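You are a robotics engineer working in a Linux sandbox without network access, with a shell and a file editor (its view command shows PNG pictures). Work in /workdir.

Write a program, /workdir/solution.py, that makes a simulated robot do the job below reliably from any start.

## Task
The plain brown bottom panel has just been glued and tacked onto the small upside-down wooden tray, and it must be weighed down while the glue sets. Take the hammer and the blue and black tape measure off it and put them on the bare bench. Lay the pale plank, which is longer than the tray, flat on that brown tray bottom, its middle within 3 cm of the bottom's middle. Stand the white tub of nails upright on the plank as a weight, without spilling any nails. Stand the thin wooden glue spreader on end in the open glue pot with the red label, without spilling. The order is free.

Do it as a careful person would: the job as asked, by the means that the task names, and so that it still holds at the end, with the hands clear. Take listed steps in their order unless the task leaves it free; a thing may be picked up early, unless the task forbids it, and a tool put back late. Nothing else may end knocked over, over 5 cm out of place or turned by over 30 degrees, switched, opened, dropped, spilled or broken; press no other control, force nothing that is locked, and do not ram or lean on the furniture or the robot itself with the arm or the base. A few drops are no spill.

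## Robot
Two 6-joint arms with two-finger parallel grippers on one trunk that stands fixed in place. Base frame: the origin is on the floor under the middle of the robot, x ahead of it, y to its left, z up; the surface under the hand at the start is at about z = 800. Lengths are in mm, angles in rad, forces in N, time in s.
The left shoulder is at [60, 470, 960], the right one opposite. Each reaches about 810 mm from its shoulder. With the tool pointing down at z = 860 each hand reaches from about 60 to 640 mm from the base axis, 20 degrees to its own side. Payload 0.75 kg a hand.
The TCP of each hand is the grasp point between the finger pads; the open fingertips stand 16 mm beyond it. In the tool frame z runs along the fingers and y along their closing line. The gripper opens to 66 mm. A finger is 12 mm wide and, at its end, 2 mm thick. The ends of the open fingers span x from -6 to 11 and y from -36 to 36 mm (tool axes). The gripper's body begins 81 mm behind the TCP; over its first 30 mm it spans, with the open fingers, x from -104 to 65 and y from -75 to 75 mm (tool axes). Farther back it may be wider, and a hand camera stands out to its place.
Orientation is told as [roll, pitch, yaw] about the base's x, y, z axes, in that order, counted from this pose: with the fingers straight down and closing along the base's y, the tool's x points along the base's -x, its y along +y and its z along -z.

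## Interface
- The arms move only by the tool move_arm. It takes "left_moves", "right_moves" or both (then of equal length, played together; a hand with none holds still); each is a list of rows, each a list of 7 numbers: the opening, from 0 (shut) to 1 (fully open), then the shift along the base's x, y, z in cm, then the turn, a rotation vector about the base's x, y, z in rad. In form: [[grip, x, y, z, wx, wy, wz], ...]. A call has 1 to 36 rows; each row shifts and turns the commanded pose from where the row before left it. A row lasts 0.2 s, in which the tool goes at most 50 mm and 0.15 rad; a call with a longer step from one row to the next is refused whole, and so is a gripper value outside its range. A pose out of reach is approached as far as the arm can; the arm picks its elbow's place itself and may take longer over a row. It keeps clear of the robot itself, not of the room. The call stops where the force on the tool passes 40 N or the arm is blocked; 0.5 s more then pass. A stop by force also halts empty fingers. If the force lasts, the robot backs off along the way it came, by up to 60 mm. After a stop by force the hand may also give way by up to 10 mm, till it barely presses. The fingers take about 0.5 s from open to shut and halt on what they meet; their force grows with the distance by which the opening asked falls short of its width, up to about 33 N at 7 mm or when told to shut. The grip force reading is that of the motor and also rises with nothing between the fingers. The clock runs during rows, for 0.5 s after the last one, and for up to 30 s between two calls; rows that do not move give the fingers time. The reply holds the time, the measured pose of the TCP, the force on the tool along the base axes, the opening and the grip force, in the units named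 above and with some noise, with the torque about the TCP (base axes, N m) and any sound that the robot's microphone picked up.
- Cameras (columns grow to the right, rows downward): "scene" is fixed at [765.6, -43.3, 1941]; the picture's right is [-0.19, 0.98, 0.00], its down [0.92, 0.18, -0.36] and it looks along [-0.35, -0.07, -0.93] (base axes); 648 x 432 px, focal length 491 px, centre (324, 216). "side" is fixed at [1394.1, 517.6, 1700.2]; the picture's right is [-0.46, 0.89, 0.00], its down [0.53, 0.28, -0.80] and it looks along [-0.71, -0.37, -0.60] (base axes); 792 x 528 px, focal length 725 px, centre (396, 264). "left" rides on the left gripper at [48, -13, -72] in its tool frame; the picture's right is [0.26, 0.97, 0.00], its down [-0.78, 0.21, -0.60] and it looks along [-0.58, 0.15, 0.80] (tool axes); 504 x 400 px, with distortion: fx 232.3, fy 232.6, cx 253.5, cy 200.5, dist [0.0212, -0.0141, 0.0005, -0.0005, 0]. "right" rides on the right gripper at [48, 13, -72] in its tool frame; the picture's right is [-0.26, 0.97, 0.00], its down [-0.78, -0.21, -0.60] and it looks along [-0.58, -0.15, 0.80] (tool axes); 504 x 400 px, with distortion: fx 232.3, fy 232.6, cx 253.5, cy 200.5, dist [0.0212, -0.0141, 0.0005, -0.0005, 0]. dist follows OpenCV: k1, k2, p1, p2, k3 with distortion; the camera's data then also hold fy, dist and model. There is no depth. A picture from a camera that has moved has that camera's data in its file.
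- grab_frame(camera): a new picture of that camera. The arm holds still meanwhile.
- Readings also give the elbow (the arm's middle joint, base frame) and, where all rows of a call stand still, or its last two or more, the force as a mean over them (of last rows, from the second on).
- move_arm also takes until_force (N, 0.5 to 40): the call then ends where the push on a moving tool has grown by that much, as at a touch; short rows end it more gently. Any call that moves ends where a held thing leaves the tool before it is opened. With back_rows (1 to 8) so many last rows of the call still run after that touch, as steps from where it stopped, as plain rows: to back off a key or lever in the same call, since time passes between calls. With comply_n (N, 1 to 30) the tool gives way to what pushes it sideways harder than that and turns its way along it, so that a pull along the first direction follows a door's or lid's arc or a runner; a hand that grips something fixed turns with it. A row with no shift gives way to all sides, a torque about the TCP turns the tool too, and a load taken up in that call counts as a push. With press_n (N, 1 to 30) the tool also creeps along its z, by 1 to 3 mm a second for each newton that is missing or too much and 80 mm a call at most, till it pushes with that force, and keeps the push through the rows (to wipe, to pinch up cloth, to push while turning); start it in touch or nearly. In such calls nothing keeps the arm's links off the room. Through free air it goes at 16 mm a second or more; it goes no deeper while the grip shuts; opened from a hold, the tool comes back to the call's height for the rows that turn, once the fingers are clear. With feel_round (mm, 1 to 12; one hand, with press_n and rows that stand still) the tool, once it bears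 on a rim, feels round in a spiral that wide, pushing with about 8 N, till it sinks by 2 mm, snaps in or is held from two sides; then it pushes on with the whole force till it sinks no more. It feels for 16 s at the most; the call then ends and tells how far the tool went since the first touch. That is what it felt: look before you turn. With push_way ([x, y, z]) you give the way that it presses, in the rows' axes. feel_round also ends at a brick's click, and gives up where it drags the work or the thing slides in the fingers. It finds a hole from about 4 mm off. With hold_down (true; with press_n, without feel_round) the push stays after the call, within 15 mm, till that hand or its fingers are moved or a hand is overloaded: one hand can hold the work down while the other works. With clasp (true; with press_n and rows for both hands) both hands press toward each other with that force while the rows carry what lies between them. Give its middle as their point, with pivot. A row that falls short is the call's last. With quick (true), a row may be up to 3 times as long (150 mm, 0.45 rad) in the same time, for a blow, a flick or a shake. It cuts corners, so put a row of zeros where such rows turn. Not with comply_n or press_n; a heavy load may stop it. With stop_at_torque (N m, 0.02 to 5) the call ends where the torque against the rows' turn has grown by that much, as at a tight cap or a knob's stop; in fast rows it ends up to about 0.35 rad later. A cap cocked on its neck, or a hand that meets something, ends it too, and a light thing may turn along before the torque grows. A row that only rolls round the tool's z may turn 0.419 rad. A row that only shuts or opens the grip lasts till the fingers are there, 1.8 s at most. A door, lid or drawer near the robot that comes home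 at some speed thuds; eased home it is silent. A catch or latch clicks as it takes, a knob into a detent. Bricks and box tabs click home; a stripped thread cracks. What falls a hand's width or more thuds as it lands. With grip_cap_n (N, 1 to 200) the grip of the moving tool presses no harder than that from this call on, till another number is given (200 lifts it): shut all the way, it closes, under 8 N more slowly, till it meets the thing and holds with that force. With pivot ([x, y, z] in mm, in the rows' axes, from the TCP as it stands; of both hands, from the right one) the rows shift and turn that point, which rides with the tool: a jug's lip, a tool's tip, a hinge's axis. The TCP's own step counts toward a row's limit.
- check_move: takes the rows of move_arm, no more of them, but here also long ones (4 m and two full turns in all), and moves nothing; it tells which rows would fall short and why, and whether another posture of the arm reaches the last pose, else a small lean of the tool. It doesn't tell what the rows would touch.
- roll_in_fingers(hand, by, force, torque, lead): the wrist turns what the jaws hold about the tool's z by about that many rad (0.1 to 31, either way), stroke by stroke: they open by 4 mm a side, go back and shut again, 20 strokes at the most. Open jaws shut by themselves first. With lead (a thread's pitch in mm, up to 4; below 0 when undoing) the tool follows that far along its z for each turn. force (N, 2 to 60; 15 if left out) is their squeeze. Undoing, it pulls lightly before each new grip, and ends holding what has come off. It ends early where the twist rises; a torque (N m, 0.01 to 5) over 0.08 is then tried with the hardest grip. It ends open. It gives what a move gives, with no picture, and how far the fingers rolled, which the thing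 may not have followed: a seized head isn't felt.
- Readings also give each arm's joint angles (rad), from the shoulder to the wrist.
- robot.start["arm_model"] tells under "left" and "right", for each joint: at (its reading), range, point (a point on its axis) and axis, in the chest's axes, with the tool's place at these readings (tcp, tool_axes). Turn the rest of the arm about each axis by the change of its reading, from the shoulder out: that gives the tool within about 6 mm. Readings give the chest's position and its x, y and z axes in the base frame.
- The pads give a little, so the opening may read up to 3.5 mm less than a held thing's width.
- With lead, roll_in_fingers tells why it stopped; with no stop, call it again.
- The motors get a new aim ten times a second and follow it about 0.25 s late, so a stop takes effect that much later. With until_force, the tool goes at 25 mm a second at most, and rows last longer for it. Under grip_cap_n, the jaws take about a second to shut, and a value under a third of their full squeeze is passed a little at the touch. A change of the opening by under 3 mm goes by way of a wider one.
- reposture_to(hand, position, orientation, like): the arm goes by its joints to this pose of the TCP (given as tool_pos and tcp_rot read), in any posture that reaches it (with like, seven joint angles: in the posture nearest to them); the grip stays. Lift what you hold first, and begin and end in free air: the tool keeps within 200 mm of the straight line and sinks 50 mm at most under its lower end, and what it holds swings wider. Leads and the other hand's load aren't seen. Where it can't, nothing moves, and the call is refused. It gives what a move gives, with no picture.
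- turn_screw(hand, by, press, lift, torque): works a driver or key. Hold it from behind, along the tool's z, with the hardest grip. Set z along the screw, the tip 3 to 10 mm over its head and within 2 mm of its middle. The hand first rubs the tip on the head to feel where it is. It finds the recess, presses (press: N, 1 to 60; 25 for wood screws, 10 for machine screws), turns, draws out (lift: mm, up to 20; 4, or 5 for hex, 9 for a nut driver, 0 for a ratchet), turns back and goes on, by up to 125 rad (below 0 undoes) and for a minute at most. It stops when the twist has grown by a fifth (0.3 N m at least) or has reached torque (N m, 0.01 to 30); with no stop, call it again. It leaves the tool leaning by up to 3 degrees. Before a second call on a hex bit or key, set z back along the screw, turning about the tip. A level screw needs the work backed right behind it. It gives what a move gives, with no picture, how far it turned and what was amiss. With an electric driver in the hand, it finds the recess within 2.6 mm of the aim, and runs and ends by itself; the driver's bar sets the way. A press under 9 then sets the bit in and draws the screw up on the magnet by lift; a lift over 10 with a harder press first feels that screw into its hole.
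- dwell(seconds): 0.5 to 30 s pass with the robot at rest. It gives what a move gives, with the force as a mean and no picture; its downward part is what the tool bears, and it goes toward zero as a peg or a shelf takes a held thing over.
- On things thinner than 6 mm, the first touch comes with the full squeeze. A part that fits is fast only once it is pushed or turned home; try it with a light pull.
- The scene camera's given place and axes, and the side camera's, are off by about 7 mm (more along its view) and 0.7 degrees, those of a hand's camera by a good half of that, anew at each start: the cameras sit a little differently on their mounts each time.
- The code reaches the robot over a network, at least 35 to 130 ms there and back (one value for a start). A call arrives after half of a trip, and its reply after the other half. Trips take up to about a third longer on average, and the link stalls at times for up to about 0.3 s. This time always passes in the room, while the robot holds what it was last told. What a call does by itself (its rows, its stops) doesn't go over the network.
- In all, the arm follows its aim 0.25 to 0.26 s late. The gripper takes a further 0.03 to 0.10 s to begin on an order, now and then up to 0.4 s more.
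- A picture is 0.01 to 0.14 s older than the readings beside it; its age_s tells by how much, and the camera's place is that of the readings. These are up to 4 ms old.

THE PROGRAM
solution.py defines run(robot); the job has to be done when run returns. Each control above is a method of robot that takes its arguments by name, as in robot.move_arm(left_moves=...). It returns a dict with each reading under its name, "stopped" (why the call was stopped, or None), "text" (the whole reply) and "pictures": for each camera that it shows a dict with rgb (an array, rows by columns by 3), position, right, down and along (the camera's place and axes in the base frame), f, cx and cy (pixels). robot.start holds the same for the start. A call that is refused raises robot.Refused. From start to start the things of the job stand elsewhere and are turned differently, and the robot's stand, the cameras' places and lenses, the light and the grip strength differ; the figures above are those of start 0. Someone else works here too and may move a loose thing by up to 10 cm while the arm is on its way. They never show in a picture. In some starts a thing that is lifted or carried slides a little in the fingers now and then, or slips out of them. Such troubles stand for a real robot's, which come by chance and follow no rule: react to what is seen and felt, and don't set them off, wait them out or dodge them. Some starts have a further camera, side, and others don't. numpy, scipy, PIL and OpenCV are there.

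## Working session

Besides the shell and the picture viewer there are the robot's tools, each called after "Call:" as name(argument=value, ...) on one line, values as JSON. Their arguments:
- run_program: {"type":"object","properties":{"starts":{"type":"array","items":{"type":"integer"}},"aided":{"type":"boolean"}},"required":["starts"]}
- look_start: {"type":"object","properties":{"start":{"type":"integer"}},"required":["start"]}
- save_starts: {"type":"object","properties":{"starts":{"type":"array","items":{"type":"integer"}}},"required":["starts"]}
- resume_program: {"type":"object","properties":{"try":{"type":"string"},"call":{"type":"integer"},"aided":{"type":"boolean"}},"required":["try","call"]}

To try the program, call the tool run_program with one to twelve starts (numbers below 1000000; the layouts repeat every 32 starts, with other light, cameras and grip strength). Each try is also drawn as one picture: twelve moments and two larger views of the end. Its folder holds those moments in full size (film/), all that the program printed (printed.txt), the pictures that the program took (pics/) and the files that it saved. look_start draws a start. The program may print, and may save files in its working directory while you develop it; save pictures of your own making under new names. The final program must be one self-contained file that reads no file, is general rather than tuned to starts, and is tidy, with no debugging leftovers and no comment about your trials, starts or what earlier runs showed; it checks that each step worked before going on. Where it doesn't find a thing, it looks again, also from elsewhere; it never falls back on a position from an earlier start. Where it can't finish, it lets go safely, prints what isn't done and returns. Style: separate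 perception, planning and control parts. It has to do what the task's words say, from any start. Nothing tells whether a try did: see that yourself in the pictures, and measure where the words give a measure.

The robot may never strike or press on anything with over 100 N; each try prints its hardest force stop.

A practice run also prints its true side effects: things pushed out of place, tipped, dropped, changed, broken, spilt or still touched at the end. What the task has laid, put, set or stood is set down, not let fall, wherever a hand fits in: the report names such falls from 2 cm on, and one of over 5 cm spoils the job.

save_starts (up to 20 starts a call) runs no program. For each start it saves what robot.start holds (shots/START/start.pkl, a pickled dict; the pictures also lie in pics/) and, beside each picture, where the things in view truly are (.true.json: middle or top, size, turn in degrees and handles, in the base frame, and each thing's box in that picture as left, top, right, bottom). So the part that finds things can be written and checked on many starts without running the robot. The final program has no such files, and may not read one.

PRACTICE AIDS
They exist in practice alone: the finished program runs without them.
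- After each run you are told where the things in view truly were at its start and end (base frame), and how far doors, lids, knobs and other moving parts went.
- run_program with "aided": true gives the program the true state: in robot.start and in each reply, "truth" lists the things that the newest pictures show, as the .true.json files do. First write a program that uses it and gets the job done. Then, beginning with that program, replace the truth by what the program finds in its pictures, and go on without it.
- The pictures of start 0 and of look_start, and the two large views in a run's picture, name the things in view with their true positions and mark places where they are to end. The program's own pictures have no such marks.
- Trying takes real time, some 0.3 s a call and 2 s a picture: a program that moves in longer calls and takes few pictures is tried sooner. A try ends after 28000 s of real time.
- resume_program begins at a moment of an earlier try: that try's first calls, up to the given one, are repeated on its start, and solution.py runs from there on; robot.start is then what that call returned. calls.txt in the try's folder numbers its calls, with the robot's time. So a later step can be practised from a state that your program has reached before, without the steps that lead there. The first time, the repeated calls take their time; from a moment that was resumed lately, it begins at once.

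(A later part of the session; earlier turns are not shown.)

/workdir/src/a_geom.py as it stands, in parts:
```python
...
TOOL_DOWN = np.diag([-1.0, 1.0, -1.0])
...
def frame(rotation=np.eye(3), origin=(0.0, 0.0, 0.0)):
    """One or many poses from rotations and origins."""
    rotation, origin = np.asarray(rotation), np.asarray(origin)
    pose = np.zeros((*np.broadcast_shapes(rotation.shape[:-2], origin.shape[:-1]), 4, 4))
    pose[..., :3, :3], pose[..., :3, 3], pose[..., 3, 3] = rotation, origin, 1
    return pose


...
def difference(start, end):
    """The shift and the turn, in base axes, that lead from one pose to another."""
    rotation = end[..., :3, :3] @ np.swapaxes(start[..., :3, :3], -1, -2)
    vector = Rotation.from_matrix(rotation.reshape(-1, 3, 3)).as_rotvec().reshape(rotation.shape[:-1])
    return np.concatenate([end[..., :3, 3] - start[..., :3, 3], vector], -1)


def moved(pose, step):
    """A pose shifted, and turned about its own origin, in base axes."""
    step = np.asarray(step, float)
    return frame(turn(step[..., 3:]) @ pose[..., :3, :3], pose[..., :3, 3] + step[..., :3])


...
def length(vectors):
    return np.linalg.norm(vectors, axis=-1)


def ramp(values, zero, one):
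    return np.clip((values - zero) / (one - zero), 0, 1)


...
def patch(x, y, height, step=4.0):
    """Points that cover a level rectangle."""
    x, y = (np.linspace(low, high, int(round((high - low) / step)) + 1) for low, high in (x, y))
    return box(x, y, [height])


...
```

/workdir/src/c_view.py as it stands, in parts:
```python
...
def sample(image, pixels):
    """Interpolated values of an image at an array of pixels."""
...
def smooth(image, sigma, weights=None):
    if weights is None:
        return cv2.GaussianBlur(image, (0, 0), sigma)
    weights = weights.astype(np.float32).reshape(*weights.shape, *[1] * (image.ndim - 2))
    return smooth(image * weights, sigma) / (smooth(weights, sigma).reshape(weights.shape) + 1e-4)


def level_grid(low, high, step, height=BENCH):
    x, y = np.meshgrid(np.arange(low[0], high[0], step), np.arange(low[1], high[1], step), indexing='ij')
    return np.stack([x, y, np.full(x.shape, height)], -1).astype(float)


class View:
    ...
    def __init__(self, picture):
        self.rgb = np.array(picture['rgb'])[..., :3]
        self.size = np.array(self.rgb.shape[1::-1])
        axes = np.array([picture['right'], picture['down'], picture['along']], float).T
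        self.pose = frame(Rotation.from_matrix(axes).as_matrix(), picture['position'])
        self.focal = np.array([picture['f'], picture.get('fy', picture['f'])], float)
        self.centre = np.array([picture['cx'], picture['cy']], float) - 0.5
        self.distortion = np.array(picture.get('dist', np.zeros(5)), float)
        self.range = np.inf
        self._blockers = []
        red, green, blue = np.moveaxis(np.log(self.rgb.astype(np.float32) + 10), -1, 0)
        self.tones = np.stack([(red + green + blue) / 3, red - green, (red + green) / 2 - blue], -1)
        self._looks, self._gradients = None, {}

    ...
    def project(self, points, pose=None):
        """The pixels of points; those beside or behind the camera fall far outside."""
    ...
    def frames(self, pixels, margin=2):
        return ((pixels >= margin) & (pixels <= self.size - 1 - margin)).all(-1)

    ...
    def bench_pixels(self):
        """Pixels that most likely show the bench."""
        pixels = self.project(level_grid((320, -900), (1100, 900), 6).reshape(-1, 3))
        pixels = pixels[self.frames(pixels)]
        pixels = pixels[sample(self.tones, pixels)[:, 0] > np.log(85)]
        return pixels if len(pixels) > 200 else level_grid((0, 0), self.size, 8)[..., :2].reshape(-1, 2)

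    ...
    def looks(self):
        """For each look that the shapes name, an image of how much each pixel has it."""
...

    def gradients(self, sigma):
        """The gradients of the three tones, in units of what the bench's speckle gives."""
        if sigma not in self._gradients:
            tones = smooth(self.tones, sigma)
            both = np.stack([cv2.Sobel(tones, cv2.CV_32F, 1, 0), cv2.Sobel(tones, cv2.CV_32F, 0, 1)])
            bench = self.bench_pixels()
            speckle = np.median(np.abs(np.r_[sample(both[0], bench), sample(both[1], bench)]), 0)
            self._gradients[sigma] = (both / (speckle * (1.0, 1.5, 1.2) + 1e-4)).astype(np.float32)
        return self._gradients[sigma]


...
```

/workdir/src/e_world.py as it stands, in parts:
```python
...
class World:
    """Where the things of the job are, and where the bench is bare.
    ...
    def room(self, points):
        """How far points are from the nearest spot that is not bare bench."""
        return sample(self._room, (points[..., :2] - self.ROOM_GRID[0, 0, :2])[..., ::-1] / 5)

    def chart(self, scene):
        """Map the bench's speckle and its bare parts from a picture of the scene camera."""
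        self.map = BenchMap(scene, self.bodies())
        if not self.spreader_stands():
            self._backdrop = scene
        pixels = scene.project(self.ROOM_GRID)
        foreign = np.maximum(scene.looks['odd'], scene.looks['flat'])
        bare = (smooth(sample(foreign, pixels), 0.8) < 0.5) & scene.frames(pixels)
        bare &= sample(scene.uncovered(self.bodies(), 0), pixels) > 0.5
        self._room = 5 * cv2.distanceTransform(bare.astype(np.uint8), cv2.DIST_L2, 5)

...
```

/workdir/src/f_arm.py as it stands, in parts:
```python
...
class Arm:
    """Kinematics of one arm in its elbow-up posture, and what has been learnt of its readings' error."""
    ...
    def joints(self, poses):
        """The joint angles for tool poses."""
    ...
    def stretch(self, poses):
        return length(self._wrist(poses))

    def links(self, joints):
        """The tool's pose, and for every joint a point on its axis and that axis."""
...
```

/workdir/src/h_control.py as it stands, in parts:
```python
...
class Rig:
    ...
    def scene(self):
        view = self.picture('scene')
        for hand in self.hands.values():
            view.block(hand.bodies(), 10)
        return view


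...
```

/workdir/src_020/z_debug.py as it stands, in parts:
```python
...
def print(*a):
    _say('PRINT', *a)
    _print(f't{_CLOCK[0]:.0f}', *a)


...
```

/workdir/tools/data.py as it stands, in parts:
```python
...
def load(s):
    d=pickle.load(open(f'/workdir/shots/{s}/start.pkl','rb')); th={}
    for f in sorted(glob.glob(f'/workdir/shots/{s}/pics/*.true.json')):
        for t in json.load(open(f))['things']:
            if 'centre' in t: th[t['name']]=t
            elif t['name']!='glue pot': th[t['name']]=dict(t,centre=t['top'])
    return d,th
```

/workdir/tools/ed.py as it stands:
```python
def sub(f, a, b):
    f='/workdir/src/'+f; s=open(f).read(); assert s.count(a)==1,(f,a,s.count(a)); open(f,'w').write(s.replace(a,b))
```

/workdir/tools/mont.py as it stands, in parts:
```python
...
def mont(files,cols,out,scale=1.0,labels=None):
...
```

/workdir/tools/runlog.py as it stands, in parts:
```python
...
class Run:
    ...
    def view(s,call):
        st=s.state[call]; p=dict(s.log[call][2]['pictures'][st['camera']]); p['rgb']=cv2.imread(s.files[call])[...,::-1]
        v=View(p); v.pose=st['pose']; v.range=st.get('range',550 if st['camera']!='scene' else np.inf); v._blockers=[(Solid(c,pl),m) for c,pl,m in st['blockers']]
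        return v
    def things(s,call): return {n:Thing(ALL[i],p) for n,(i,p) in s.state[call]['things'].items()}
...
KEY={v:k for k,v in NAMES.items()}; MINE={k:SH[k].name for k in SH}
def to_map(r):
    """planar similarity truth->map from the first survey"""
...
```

View /workdir/view/room.png

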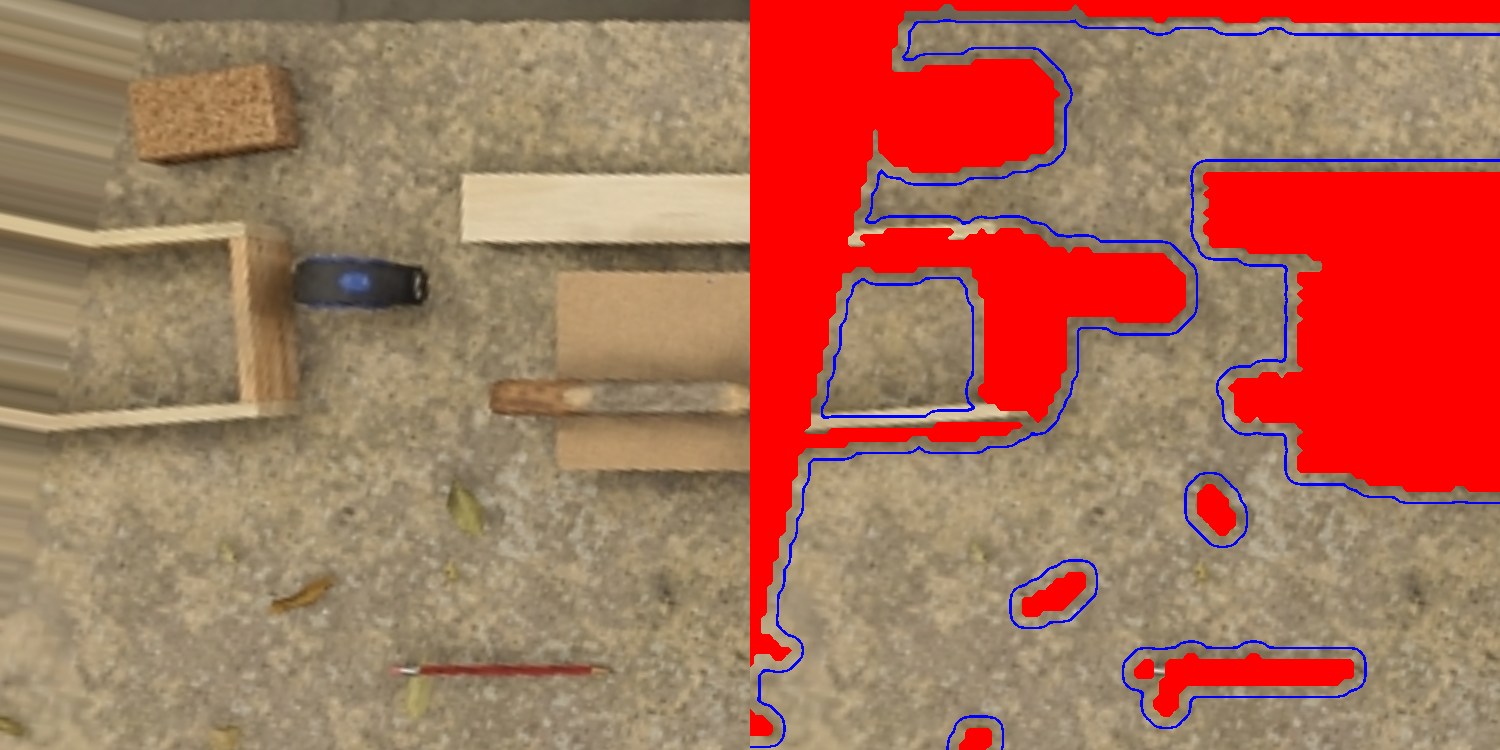

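```bash
cd /workdir/tools && cat lag.py | head -50; cat slack.py | head -30; cat stretch.py | head -30
```

```text
import sys,pickle; sys.path.insert(0,'src')
from a_geom import *
np.set_printoptions(precision=1,suppress=True,linewidth=200)
def rpose(r,h): return frame(Rotation.from_euler('xyz',r[h+'_tcp_rot']).as_matrix()@TOOL_DOWN, r[h+'_tool_pos'])
log=pickle.load(open(sys.argv[1]+'/log.pkl','rb'))
s=log[0]['r']
for h in sys.argv[2:]:
    ch=Chain(s['arm_model'][h],frame(None,(0,0,960)))
    prev=np.array(s[h+'_joint angles'])[ch.used]
    for e in log:
        if e['kind']!='move': continue
        r=e['r']; q=np.array(r[h+'_joint angles'])[ch.used]
        qc=ch.solve(e['cmd'][h],q)
        f=lambda a:' '.join(f'{x:5.0f}' for x in a)
        d=difference(e['cmd'][h],rpose(r,h)); fk=difference(ch.pose(q),rpose(r,h))
        print('dq',f(1000*(qc-prev)),'| lag',f(1000*(q-qc)),'| xyz',f(d[:3]),'| F',f(r[h+'_contact_force']),'| fk',np.round(np.linalg.norm(fk[:3]),1))
        prev=qc
from runlog import *
def rd(r,side): return frame(Rotation.from_euler('xyz', r[side+'_tcp_rot']).as_matrix() @ TOOL_DOWN, r[side+'_tool_pos'])
for name in sys.argv[1:]:
    L,S=pickle.load(open(f'/workdir/runs/{name}/log.pkl','rb'))
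    for side in ('left','right'):
        arm=Arm(L[0][2],side); cmd=rd(L[0][2],side); prev=arm.joints(cmd); out=[]
        for i,(n,kw,r) in enumerate(L):
            if n!='move_arm' or side+'_moves' not in kw: continue
            for row in kw[side+'_moves']: cmd=moved(cmd,np.r_[np.array(row[1:4])*10,row[4:]])
            q=arm.joints(rd(r,side))
            if r['stopped']: break
            out.append(np.r_[arm.joints(cmd)-q,q-prev,r[side+'_opening']]); prev=q
        out=np.array(out); s=''
        for j in range(6):
            up=out[(out[:,6+j]>0.03),j]; dn=out[(out[:,6+j]<-0.03),j]
            f=lambda a: f'{1000*np.median(a):4.0f}±{1000*np.median(abs(a-np.median(a))):2.0f}' if len(a) else '   --  '
            s+=f' | {f(up)} {f(dn)}'
        print(name,side[0],s)
from runlog import *
rows=[]
for name in [os.path.basename(x) for p in sys.argv[1:] for x in sorted(glob.glob('/workdir/runs/'+p+'*'))]:
    r=Run(name); st=r.log[0][2]
    for side in ('left','right'):
        arm=Arm(st,side); rd=lambda d:frame(Rotation.from_euler('xyz',d[side+'_tcp_rot']).as_matrix()@TOOL_DOWN,d[side+'_tool_pos'])
        cmd=rd(st)
        for k,(n,kw,rep) in enumerate(r.log):
            if n!='move_arm' or side+'_moves' not in kw: continue
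            mv=kw[side+'_moves']; S=[]; stop=rep['stopped']
            if stop and 'row' in stop: mv=mv[:int(stop.split('row ')[1].split()[0])]
            for row in mv: cmd=moved(cmd,np.r_[np.array(row[1:4])*10,row[4:]]); S.append(length(arm._wrist(cmd)))
            m=rd(rep); rows.append((max(S),length(arm._wrist(m)),name,k,side,bool(stop and 'force' in stop),length(np.array(rep[side+'_contact_force'])),(cmd[:3,3]-m[:3,3]).round(),round(rep[side+'_joint angles'][3],2)))
            if stop: cmd=m
for x in sorted(rows,key=lambda x:-x[0])[:40]: print(f'{x[0]:.0f} {x[1]:.0f}',*x[2:6],f'{x[6]:.0f}',*x[7:])
print([(round(x[0]),x[2],x[3]) for x in rows if x[5]])
```

```bash
cd /workdir/tools && export OMP_NUM_THREADS=1 && cat > fric0.py <<'E'
"""joint lag table over runs"""
from runlog import *
def rd(r,side): return frame(Rotation.from_euler('xyz', r[side+'_tcp_rot']).as_matrix() @ TOOL_DOWN, r[side+'_tool_pos'])
def calls(name):
    L,S=pickle.load(open(f'/workdir/runs/{name}/log.pkl','rb')); out=[]
    loads={}
    for l in open(f'/workdir/runs/{name}/debug.txt'):
        if 'TAKEN' in l: loads[int(l[1:].split()[0])]=l.split('TAKEN ')[1].split(' open')[0]
    for side in ('left','right'):
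        arm=Arm(L[0][2],side); cmd=rd(L[0][2],side); q=arm.joints(cmd); load=None
        for i,(n,kw,r) in enumerate(L):
            if n!='move_arm' or side+'_moves' not in kw: continue
            path=[cmd]
            for row in kw[side+'_moves']: path.append(moved(path[-1],np.r_[np.array(row[1:4])*10,row[4:]]))
            if i in loads: load=loads[i]
            if kw[side+'_moves'][-1][0]>0 : load=None
            q1=arm.joints(rd(r,side))
            out.append(dict(name=name,i=i,side=side,arm=arm,path=np.array(path),qc=arm.joints(np.array(path)),q0=q,q1=q1,load=load,stopped=r['stopped'],F=np.array(r[side+'_contact_force']),J=np.array(r[side+'_joint angles'])))
            cmd=rd(r,side) if r['stopped'] else path[-1]; q=q1
    return out
if __name__=='__main__':
    for name in sorted(d for d in os.listdir('/workdir/runs') if d[:3] in sys.argv[1:]):
        C=calls(name)
        for side in ('left','right'):
            c=[x for x in C if x['side']==side and not x['stopped'] and not x['load']]
            e=np.array([x['qc'][-1]-x['q1'] for x in c]); d=np.array([x['qc'][-1]-x['qc'][max(-len(x['qc']),-5)] for x in c]); D=np.array([x['qc'][-1]-x['qc'][0] for x in c]); s=''
            for j in range(6):
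                up=e[(d[:,j]>0.005)&(D[:,j]>0.07),j]; dn=e[(d[:,j]<-0.005)&(D[:,j]<-0.07),j]
                f=lambda a: f'{1000*np.median(a):4.0f}±{1000*np.std(a):2.0f}' if len(a) else '   --  '
                s+=f' | {f(up)} {f(dn)}'
            print(name[9:],side[0],s)
E
python3 fric0.py 027
```

```text
160 l  |   12±13   -8±13 |    0±12  -51±16 |   62±26   30±24 |   -3±13   10±22 |  -47±30  -52±25 |   25±24    5±20
160 r  |    5± 3   -9± 5 |    6± 4  -25± 3 |   15± 8   -3±11 |   -0± 5   -4± 8 |   -0± 7   -6± 7 |    2± 4   -4± 2
161 l  |   -7± 1   -9±10 |   15±12  -18± 9 |   22±10   10± 8 |   36±38    8±22 |  -17±15  -35±14 |  -14±22  -18±33
161 r  |    8± 4  -12± 5 |    4±10  -22±25 |   34±29   -2±28 |   -7±12   -7±33 |  -30±33  -19±29 |    2±27   -1±25
163 l  |   -3± 6   -2± 8 |   11± 7  -20±10 |    7± 9    1± 7 |   -7±12  -39±14 |   -1± 8   -6±11 |   -1±23    2±15
163 r  |   12±14    9± 6 |    3± 9  -31±10 |   29±15   28±14 |   36±36  -24±30 |  -30±20  -35± 7 |  -18±26    3±28
165 l  |   -7± 4   -6± 8 |    3±10  -23±12 |   24±21    4±22 |   24±11   11±11 |   -6±18  -19±21 |   -7±12  -15±15
165 r  |   -6±13   10± 9 |   16±12  -29± 9 |   19±14   18±15 |   48±13  -16±28 |  -18±15  -19± 9 |  -18±26    1±32
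166 l  |   -8± 7   -6±10 |   10± 8  -26± 7 |   30±15    6±21 |   13±13  -24± 0 |  -17±20  -32±20 |   -7±18   -9± 7
166 r  |   -2±11    5± 3 |    6± 7  -22±10 |   19±10   -2±17 |   23± 9  -17± 2 |   -5±15  -17±13 |   -7±12    3± 9
169 l  |   -8± 1  -10± 8 |    5± 8  -27± 9 |   26±12   10±17 |   19±38    9±20 |  -14±11  -16±22 |  -10±23  -14±32
169 r  |    0± 6  -11± 3 |  -11±13  -29±16 |   22±14    9±21 |   15±23   10± 6 |   -6±19  -38±20 |   -3± 8  -10±18
171 l  |   -7± 2   -9± 5 |   -3±12  -30±14 |   30± 8   18±10 |   30±11   17±11 |  -28±17  -24±17 |   -6±14  -15±19
171 r  |   -4±11    7± 4 |    3± 9  -25± 8 |   19± 7    9±10 |   45±12  -23±25 |   -0± 8  -17± 8 |  -17±21   -4±27
175 l  |   -4± 1  -14± 9 |    5± 7  -35±12 |   19± 9    7±11 |   16± 8   12±14 |   -4± 9  -16± 7 |   -8± 6  -12±11
175 r  |    2± 6  -11± 7 |   -4±12  -27±13 |   14±18    1±19 |   10±22    9±18 |   -2±19  -15±21 |   -1±16   -7±17
177 l  |   -5± 4   -7± 8 |   -3± 9  -29± 8 |   28± 8   20±11 |   21±15   -1±17 |  -33±14  -43±12 |    1±18  -12±18
177 r  |   -5±11   13± 5 |    9± 7  -32±13 |   25±14    7±14 |   24± 3  -22± 1 |  -11±11  -18± 7 |  -10±16    7±13
183 l  |   -1± 3  -12± 7 |    2± 8  -32± 9 |   29± 7   21± 5 |   41±33   17±16 |  -14±12  -37±12 |   -9±24  -11±40
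183 r  |   -0± 5   -8± 3 |   -3± 9  -22±12 |   18±13    3±13 |   23±22   13± 4 |   -2±12  -23±18 |    0± 9   -7±19
186 l  |    7±10   -4±14 |   20±21  -18±21 |   30±17   15±24 |   13±13   11±11 |  -17±15  -25±17 |   17±26   -5±19
186 r  |    2± 6   -9± 4 |   -3±13  -35±14 |   22±10   -3±18 |   17±11    6± 2 |   -5±15  -34±15 |   -1± 5   -5±10
188 l  |   -6±11  -13± 8 |    7±18  -24±16 |   25±10   12±10 |    9±22  -12±32 |  -12±15  -21±12 |   -2±24  -14±33
188 r  |   -1± 5  -11± 2 |    0±14  -24±13 |   17±11    2±21 |   23±20   11± 5 |   -6±15  -41±19 |   -2±10   -8±20
```

```bash
cd /workdir/tools && export OMP_NUM_THREADS=1 && cat > fric1.py <<'E'
from fric0 import *
C=[x for x in calls('027_start175') if x['side']=='right' and 130<=x['i']<=139]
for x in C:
    a=x['arm']; print(x['i'],len(x['qc'])-1,'dq',(1000*(x['qc'][-1]-x['qc'][0])).round(),'lag',(1000*(x['qc'][-1]-x['q1'])).round(),'xyz',difference(x['path'][-1],a.links(x['q1'])[0])[:3],'stretch',a.stretch(x['path'][-1]).round(),x['J'])
rows=[]
for name in sorted(d for d in os.listdir('/workdir/runs') if d[:3] in ('020','021','026','027')):
    for x in calls(name):
        if x['stopped']: continue
        a=x['arm']; way=x['path'][-1][:3,3]-x['path'][0][:3,3]
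        if length(way[:2])<40: continue
        err=difference(a.links(x['q0'])[0],a.links(x['q1'])[0])[:3]-way
        rows.append((x['load'] or 'none',err[2],length(err[:2]),length(way[:2]),name,x['i'],a.stretch(x['path'][-1])))
for l in sorted(set(r[0] for r in rows)):
    a=np.array([r[1:4] for r in rows if r[0]==l]); print(l,len(a),'z',np.percentile(a[:,0],[0,2,10,50,90,100]),'xy',np.percentile(a[:,1],[50,90,100]))
print([(r[0][:5],round(r[1]),r[4][9:],r[5],round(r[6])) for r in sorted(rows,key=lambda r:r[1]) if r[0]!='none'][:15])
E
python3 fric1.py
```

```text
130 2 dq [0. 0. 0. 0. 0. 0.] lag [-5. 19. -7.  4. -1.  7.] xyz [-0.6  0.9  6.5] stretch 469.0 [ 0.9  0.6  0.   1.6 -0.2  1.4 -0.6]
131 7 dq [  0. -72. -22.   2.  92. -18.] lag [ -3. -26. -19.   3.  10.  -0.] xyz [ -4.8  -5.5 -13.7] stretch 473.0 [ 0.9  0.6  0.   1.6 -0.2  1.5 -0.7]
132 2 dq [  2. -16.  -3.  -2. -26.  -0.] lag [ -1. -27. -19.  -1.   0.   2.] xyz [ -5.9  -6.9 -13.6] stretch 474.0 [ 0.9  0.6  0.   1.6 -0.2  1.5 -0.7]
133 5 dq [  1. -75. -60.   0. 132. -26.] lag [ -0. -26. -19.  -1.   7.   2.] xyz [ -3.9  -4.4 -14.3] stretch 485.0 [ 0.9  0.5  0.   1.5 -0.2  1.6 -0.7]
134 36 dq [-333.  367. -657.  491.  237. 1105.] lag [ -8.   2.  -7.  20. -10.  -3.] xyz [-3.  -1.9 -0.7] stretch 576.0 [0.6 0.8 0.  0.8 0.2 1.9 0.4]
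135 1 dq [-2.  1. -2.  3. -1.  8.] lag [ -9.   1.  -3.  20. -10.  -4.] xyz [-2.8 -1.3 -0.4] stretch 576.0 [0.6 0.8 0.  0.8 0.2 1.9 0.4]
136 5 dq [-23.  -2.  62.  45. -49. -40.] lag [ -8.  -5.  24.  19. -21. -16.] xyz [0.1 0.5 3.3] stretch 570.0 [0.6 0.8 0.  0.9 0.3 1.8 0.4]
137 36 dq [ -92.  -30.   63.  175. -363.  684.] lag [ -8. -46.  37.  24. -35. -22.] xyz [ -2.8  -1.2 -16.5] stretch 563.0 [0.5 0.9 0.  0.9 0.5 1.5 1.1]
138 20 dq [   9.  -40.   80.  -25. -316.  499.] lag [ -3. -53.  45.  20. -48. -13.] xyz [ -2.9  -1.1 -19.2] stretch 554.0 [0.5 0.8 0.  1.  0.4 1.2 1.6]
139 6 dq [ -3. -33.  -8.   9.   4.  12.] lag [ -6. -76.  42.  29. -47. -22.] xyz [ -4.8  -1.8 -34.6] stretch 555.0 [0.5 0.8 0.  1.  0.4 1.2 1.6]
hammer 48 z [-13.4   1.4   5.4  19.9  32.5  38.8] xy [4.4 6.1 8.2]
nail tub 59 z [-0.6  2.5  6.6 15.3 23.3 30.8] xy [3.4 5.1 6.3]
none 1296 z [-21.  -11.4  -3.3   1.6  11.4  25.7] xy [ 3.9  7.6 15. ]
plank 57 z [-19.8  -4.6   4.6  12.1  19.7  24.8] xy [3.8 5.4 8.3]
tape measure 39 z [-0.2 -0.   1.1  8.  14.7 26.1] xy [3.2 4.9 6.1]
[('plank', -20, '175', 137, 563), ('hamme', -13, '92', 107, 541), ('plank', -5, '138', 176, 543), ('plank', -3, '175', 138, 554), ('nail ', -1, '144', 300, 547), ('tape ', 0, '175', 38, 506), ('tape ', 0, '169', 39, 515), ('tape ', 0, '137', 40, 515), ('tape ', 1, '161', 36, 516), ('tape ', 1, '122', 41, 506), ('tape ', 2, '143', 38, 460), ('tape ', 2, '186', 40, 527), ('nail ', 2, '166', 164, 536), ('hamme', 2, '160', 82, 571), ('tape ', 2, '108', 38, 527)]
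```

```bash
cd /workdir/tools && export OMP_NUM_THREADS=1 && cat data.py && cat > junk0.py <<'E'
from runlog import *
J={}
for name in sorted(d for d in os.listdir('/workdir/runs') if d[:3] in ('020','021','026','027')):
    L,S=pickle.load(open(f'/workdir/runs/{name}/log.pkl','rb'))
    T=[t for l in L for t in l[2].get('truth',[])]
    b=[t for t in T if t['name']=='concrete bench']
    if not b: continue
    b=np.array(b[0]['top'][:2]); done=set()
    for t in T:
        if 'centre' in t and t['name'] not in KEY and t['name'] not in('tray frame',) and t['centre'][2]<830:
            p=np.array(t['centre'][:2])-b+(980,60)
            k=next((k for k in J if k[0]==t['name'] and length(p-k[1:3])<12),None) or (t['name'],*p)
            if k not in done: J.setdefault(k,[0,t['size'],t['yaw']])[0]+=1; done.add(k)
for k in sorted(J,key=lambda k:k[1]):
    if k[1]<900 and abs(k[2])<800: print(k[0],int(k[1]),int(k[2]),*J[k])
pickle.dump(J,open('/tmp/junk.pkl','wb'))
E
python3 junk0.py
```

```text
import sys,pickle,json,glob,os; sys.path[:0]=['/workdir/src','/workdir/tools']
import numpy as np
from mont import mont
NAMES={'tray':'tray bottom','hammer':'hammer','tape':'tape measure','plank':'plank','tub':'nail tub','pot':'glue pot','spreader':'glue spreader'}
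def starts(): return sorted(int(s) for s in os.listdir('/workdir/shots'))
def load(s):
    d=pickle.load(open(f'/workdir/shots/{s}/start.pkl','rb')); th={}
    for f in sorted(glob.glob(f'/workdir/shots/{s}/pics/*.true.json')):
        for t in json.load(open(f))['things']:
            if 'centre' in t: th[t['name']]=t
            elif t['name']!='glue pot': th[t['name']]=dict(t,centre=t['top'])
    return d,thTraceback (most recent call last):
  File "/workdir/tools/junk0.py", line 13, in <module>
    if k not in done: J.setdefault(k,[0,t['size'],t['yaw']])[0]+=1; done.add(k)
                                        ~^^^^^^^^
KeyError: 'size'
```

```bash
cd /workdir/tools && export OMP_NUM_THREADS=1 && sed -i "s/t\['size'\],t\['yaw'\]/t.get('size'),t.get('yaw')/" junk0.py && python3 junk0.py
```

```text
sanding block 360 -570 39 [110.0, 62.0, 30.0] 98.0
twig 653 311 2 [29.0, 5.0, 2.0] 29.0
dry leaf 668 -380 39 [54.0, 24.0, 10.0] 26.0
twig 685 311 4 [29.0, 5.0, 2.0] 29.0
glue pot lid 700 450 39 [78.0, 78.0, 10.0] 90.0
dry leaf 705 -572 37 [32.0, 10.0, 6.0] 33.0
dry leaf 718 -586 1 [32.0, 10.0, 6.0] 33.0
dry leaf 721 -391 36 [18.0, 7.0, 4.0] 25.0
twig 722 217 3 [29.0, 5.0, 2.0] 29.0
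twig 722 138 4 [29.0, 5.0, 2.0] 29.0
twig 722 254 8 [29.0, 5.0, 2.0] 29.0
twig 722 168 3 [29.0, 5.0, 2.0] 29.0
twig 722 270 1 [29.0, 5.0, 2.0] 29.0
twig 722 185 3 [29.0, 5.0, 2.0] 29.0
twig 722 344 1 [29.0, 5.0, 2.0] 29.0
dry leaf 741 -508 39 [64.0, 16.0, 10.0] -61.0
pencil 800 -350 39 [172.0, 8.0, 8.0] 90.0
dry leaf 813 -417 39 [56.0, 18.0, 4.0] -9.0
dry leaf 839 -762 1 [70.0, 15.0, 10.0] 61.0
nail 850 162 23 [3.0, 3.0, 25.0] 90.0
dry leaf 858 -574 7 [35.0, 26.0, 8.0] 137.0
nail 873 112 12 [3.0, 3.0, 25.0] -169.0
dry leaf 888 -570 3 [39.0, 14.0, 14.0] -123.0
nail 892 125 10 [3.0, 3.0, 25.0] 151.0
```

```bash
cd /workdir/tools && export OMP_NUM_THREADS=1 && cat > junk1.py <<'E'
from runlog import *
def small(r):
    T=[t for l in r.log for t in l[2].get('truth',[]) if 'centre' in t]; out={}
    for t in T:
        if t['name'] in('twig','dry leaf') and t['size'][0]<33 and t['centre'][0]<740: out.setdefault(t['size'][0],t)
    return list(out.values())
if __name__=='__main__':
    ims=[];lab=[]
    for name in sorted(d for d in os.listdir('/workdir/runs') if d[:3] in ('027',)):
        r=Run(name); f,dy=to_map(r); c=[s['call'] for s in r.states if s['camera']=='scene'][0]; v=r.view(c)
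        for t in small(r):
            p=f(t['centre']); G=level_grid(p-60,p+60,0.8,803); ims.append(sample(v.rgb,v.project(G))[...,::-1].copy()); lab.append(f"{name[9:]} {t['size'][0]:.0f}")
    mont(ims,9,'/workdir/view/junk.png',1.0,labels=lab)
E
python3 junk1.py
```

```text
(no output)
```

View /workdir/view/junk.png

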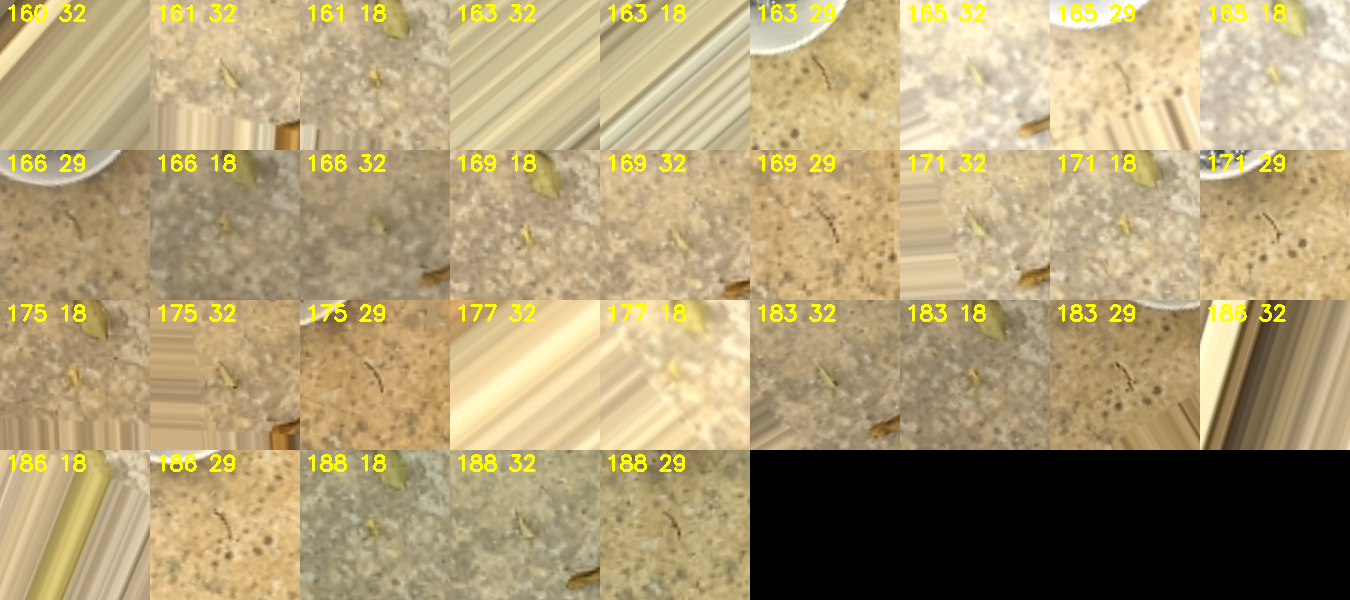

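```bash
cd /workdir/tools && export OMP_NUM_THREADS=1 && cat > junk2.py <<'E'
from junk1 import *
def one(name):
    r=Run(name); f,dy=to_map(r); c=[s['call'] for s in r.states if s['camera']=='scene'][1]; v=r.view(c); w=World(); w.things=r.things(c); w.chart(v)
    G=level_grid((280,-620),(760,620),3); ok=(w.room(G)>15); px=v.project(G[ok]); out=[]
    P=[(t['size'][0],np.r_[f(t['centre']),803]) for t in small(r) if t['name']=='dry leaf']
    P=[(s,p) for s,p in P if v.frames(v.project(p),4)]
    far=np.ones(len(px),bool)
    for s,p in P: far&=length(G[ok][:,:2]-p[:2])>30
    res={}
    for sg in (1.0,1.5):
        T=smooth(v.tones,sg)-smooth(v.tones,5)
        B=sample(T,px); C=np.cov(B.T)
        for key,d in (('y',(0,0,1)),('d1',(0,-.2,1)),('d2',(0,-.1,1)),('d3',(-.3,-.2,1))):
            wv=np.linalg.solve(C,d); F=(T@wv).astype(np.float32); F/=np.median(abs(sample(F,px)))*1.48
            z=[sample(F,v.project(p+patch((-12,12),(-12,12),0,2))).max() for s,p in P]
            b=sample(F,px[far]); res[sg,key]=(z,np.percentile(b,99.9),b.max())
    return res
if __name__=='__main__':
    R=Pool(2).map(one,sorted(d for d in os.listdir('/workdir/runs') if d[:3] in ('020','021','026','027')))
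    for k in R[0]:
        z=np.array(sum((r[k][0] for r in R),[])); print(k,len(z),np.percentile(z,[0,5,10,25,50]),'bench 99.9',np.percentile([r[k][1] for r in R],[50,100]),'max',np.percentile([r[k][2] for r in R],[50,100]))
E
python3 junk2.py
```

```text
(1.0, 'y') 48 [ 3.  10.8 11.3 13.5 16.1] bench 99.9 [3.4 7.2] max [ 6.  15.1]
(1.0, 'd1') 48 [ 3.2 11.  11.4 13.9 15.6] bench 99.9 [3.5 8.7] max [ 6.1 15.3]
(1.0, 'd2') 48 [ 3.1 11.  11.3 13.8 15.9] bench 99.9 [3.5 8.1] max [ 6.3 15.3]
(1.0, 'd3') 48 [ 3.2 10.9 11.4 13.8 15.7] bench 99.9 [3.5 8.7] max [ 6.2 15.3]
(1.5, 'y') 48 [ 2.5 10.1 10.9 13.4 15.6] bench 99.9 [3.6 9. ] max [ 5.9 16.1]
(1.5, 'd1') 48 [ 2.7 10.  11.1 13.3 15.7] bench 99.9 [ 3.7 11.1] max [ 6.1 16.4]
(1.5, 'd2') 48 [ 2.7 10.1 11.1 13.4 15.7] bench 99.9 [ 3.7 10.3] max [ 5.7 16.4]
(1.5, 'd3') 48 [ 2.7  9.9 11.2 13.3 15.7] bench 99.9 [ 3.6 11. ] max [ 6.  16.4]
```

```bash
cd /workdir/tools && export OMP_NUM_THREADS=1 && python3 - <<'E'
from ed import sub
sub('c_view.py', '''        red, green, blue = np.moveaxis(np.log(self.rgb.astype(np.float32) + 10), -1, 0)
        self.tones = np.stack([(red + green + blue) / 3, red - green, (red + green) / 2 - blue], -1)
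''', '''        self.tones = tones_of(self.rgb)
''')
sub('c_view.py', '''def level_grid(''', '''def tones_of(rgb):
    """How light, how red and how yellow each pixel is."""
    red, green, blue = np.moveaxis(np.log(rgb.astype(np.float32) + 10), -1, 0)
    return np.stack([(red + green + blue) / 3, red - green, (red + green) / 2 - blue], -1)


def level_grid(''')
sub('c_view.py', '''    def gradients(self, sigma):''', '''    def specks(self):
        """An image of how far small spots, such as bits of leaf, stand out in colour from the bench's speckle."""
        detail = smooth(self.tones - tones_of(cv2.medianBlur(self.rgb, 15)), 1.0)
        usual = sample(detail, self.bench_pixels())
        for _ in range(4):
            whitening = np.linalg.cholesky(np.linalg.inv(np.cov(usual.T))).astype(np.float32)
            usual = usual[length(usual @ whitening) < 3.5]
        return ramp(length(detail @ whitening), 5, 9)

    def gradients(self, sigma):''')
sub('e_world.py', "foreign = np.maximum(scene.looks['odd'], scene.looks['flat'])", "foreign = np.max([scene.looks['odd'], scene.looks['flat'], scene.specks()], 0)")
E
cat > junk3.py <<'E'
from junk1 import *
def one(name):
    r=Run(name); f,dy=to_map(r); c=[s['call'] for s in r.states if s['camera']=='scene'][1]; v=r.view(c); w=World(); w.things=r.things(c)
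    v.rgb=np.ascontiguousarray(v.rgb); w.chart(v)
    G=level_grid((230,-720),(800,650),2.2); a=sample(v.rgb,v.project(G)); room=w.room(G); 
    v.specks=lambda:0*v.tones[...,0]; w0=World(); w0.things=w.things; w0.chart(v); room0=w0.room(G)
    a[room<3]=(0,0,255); a[room0<3]=(255,0,0)
    return a[...,::-1].copy(),[(t['size'][0],float(w.room(np.array([np.r_[f(t['centre']),803]]))[0])) for t in small(r)]
if __name__=='__main__':
    N=sorted(d for d in os.listdir('/workdir/runs') if d[:3] in ('020','021','026','027'))
    R=Pool(2).map(one,N)
    for s in (18,32,29): print(s,sorted(round(x[1]) for r in R for x in r[1] if x[0]==s))
    mont([r[0] for r in R[-12:]],3,'/workdir/view/junk.png',0.8,labels=N[-12:])
E
python3 junk3.py
```

```text
18 [0, 0, 0, 0, 0, 0, 0, 0, 0, 0, 0, 0, 0, 0, 0, 0, 0, 0, 0, 0, 0, 0, 0, 0, 0, 0, 0, 0, 0, 0, 1, 1, 2, 2, 3, 4]
32 [0, 0, 0, 0, 0, 0, 0, 0, 0, 0, 0, 0, 0, 0, 0, 0, 0, 0, 0, 0, 0, 0, 0, 0, 0, 0, 0, 1, 1, 1, 3, 3, 5, 5, 5, 6, 6]
29 [0, 0, 1, 4, 7, 7, 29, 31, 32, 32, 34, 34, 35, 39, 44, 48, 48, 48, 49, 51, 53, 59, 69, 73, 95, 100, 100, 100, 100]
```

View /workdir/view/junk.png

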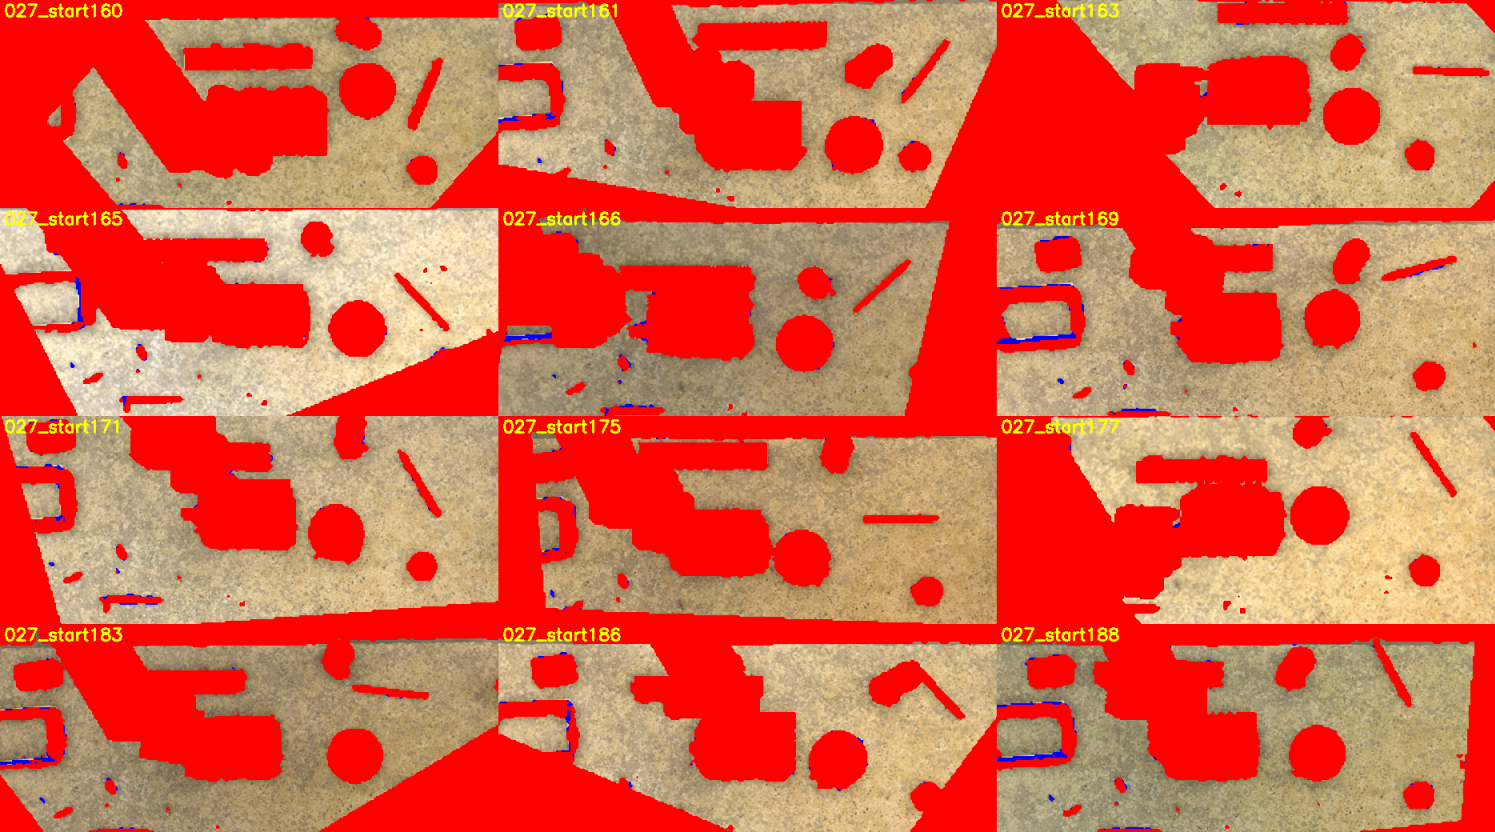

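```bash
cd /workdir/tools && export OMP_NUM_THREADS=1 && cat > junk4.py <<'E'
from junk1 import *
def one(name):
    r=Run(name); f,dy=to_map(r); c=[s['call'] for s in r.states if s['camera']=='scene'][0]; v=r.view(c); w=World(); w.things=r.things([s['call'] for s in r.states if s['camera']=='scene'][1]); v.rgb=np.ascontiguousarray(v.rgb); w.chart(v)
    G=level_grid((280,-620),(760,620),2); ok=(w.room(G)>15); px=v.project(G[ok])
    P=[np.r_[f(t['centre']),801] for t in small(r) if t['name']=='twig']; P=[p for p in P if v.frames(v.project(p),4)]
    far=np.ones(len(px),bool)
    for p in P: far&=length(G[ok][:,:2]-p[:2])>30
    D=v.tones-tones_of(cv2.medianBlur(v.rgb,5)); res={}
    yy,xx=np.mgrid[-8:9,-8:9]
    for key,d in (('l',(-1,0,0)),('lr',(-1,3,0)),('r',(0,1,0))):
      for src,nm in ((v.tones,'t'),):
        I=(src@np.array(d)).astype(np.float32)
        for half in (4,):
            out=[]
            for a in np.arange(0,np.pi,np.pi/12):
                u=xx*np.cos(a)+yy*np.sin(a); t=-xx*np.sin(a)+yy*np.cos(a)
                ks=[]
                for c0 in (-3.5,0,3.5):
                    al=np.exp(-.5*((u-c0)/1.3)**2); k1=al*np.exp(-.5*(t/.6)**2); k2=al*np.exp(-.5*((abs(t)-2)/.7)**2); ks.append(cv2.filter2D(I,-1,(k1/k1.sum()-k2/k2.sum()).astype(np.float32)))
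                out.append(np.min(ks,0))
            F=np.max(out,0); F/=np.median(sample(F,px))
            b=sample(F,px[far]); res[key]=([sample(F,v.project(p+patch((-12,12),(-12,12),0,1))).max() for p in P],np.percentile(b,99.9),b.max())
    return res
if __name__=='__main__':
    R=Pool(2).map(one,sorted(d for d in os.listdir('/workdir/runs') if d[:3] in ('020','021','026','027')))
    for k in R[0]:
        z=np.array(sum((r[k][0] for r in R),[])); print(k,len(z),np.percentile(z,[0,5,10,25,50]),'bench 99.9',np.percentile([r[k][1] for r in R],[50,100]),'max',np.percentile([r[k][2] for r in R],[50,100]))
E
python3 junk4.py
```

```text
l 27 [ 7.5  8.5 10.8 13.  15.7] bench 99.9 [6.5 6.8] max [10.6 13.6]
lr 27 [ 8.   9.3 11.8 14.5 19. ] bench 99.9 [6.4 6.7] max [10.8 15.8]
r 27 [ 7.8  8.6 10.  14.1 19.8] bench 99.9 [6.4 7.3] max [11.4 19.2]
```

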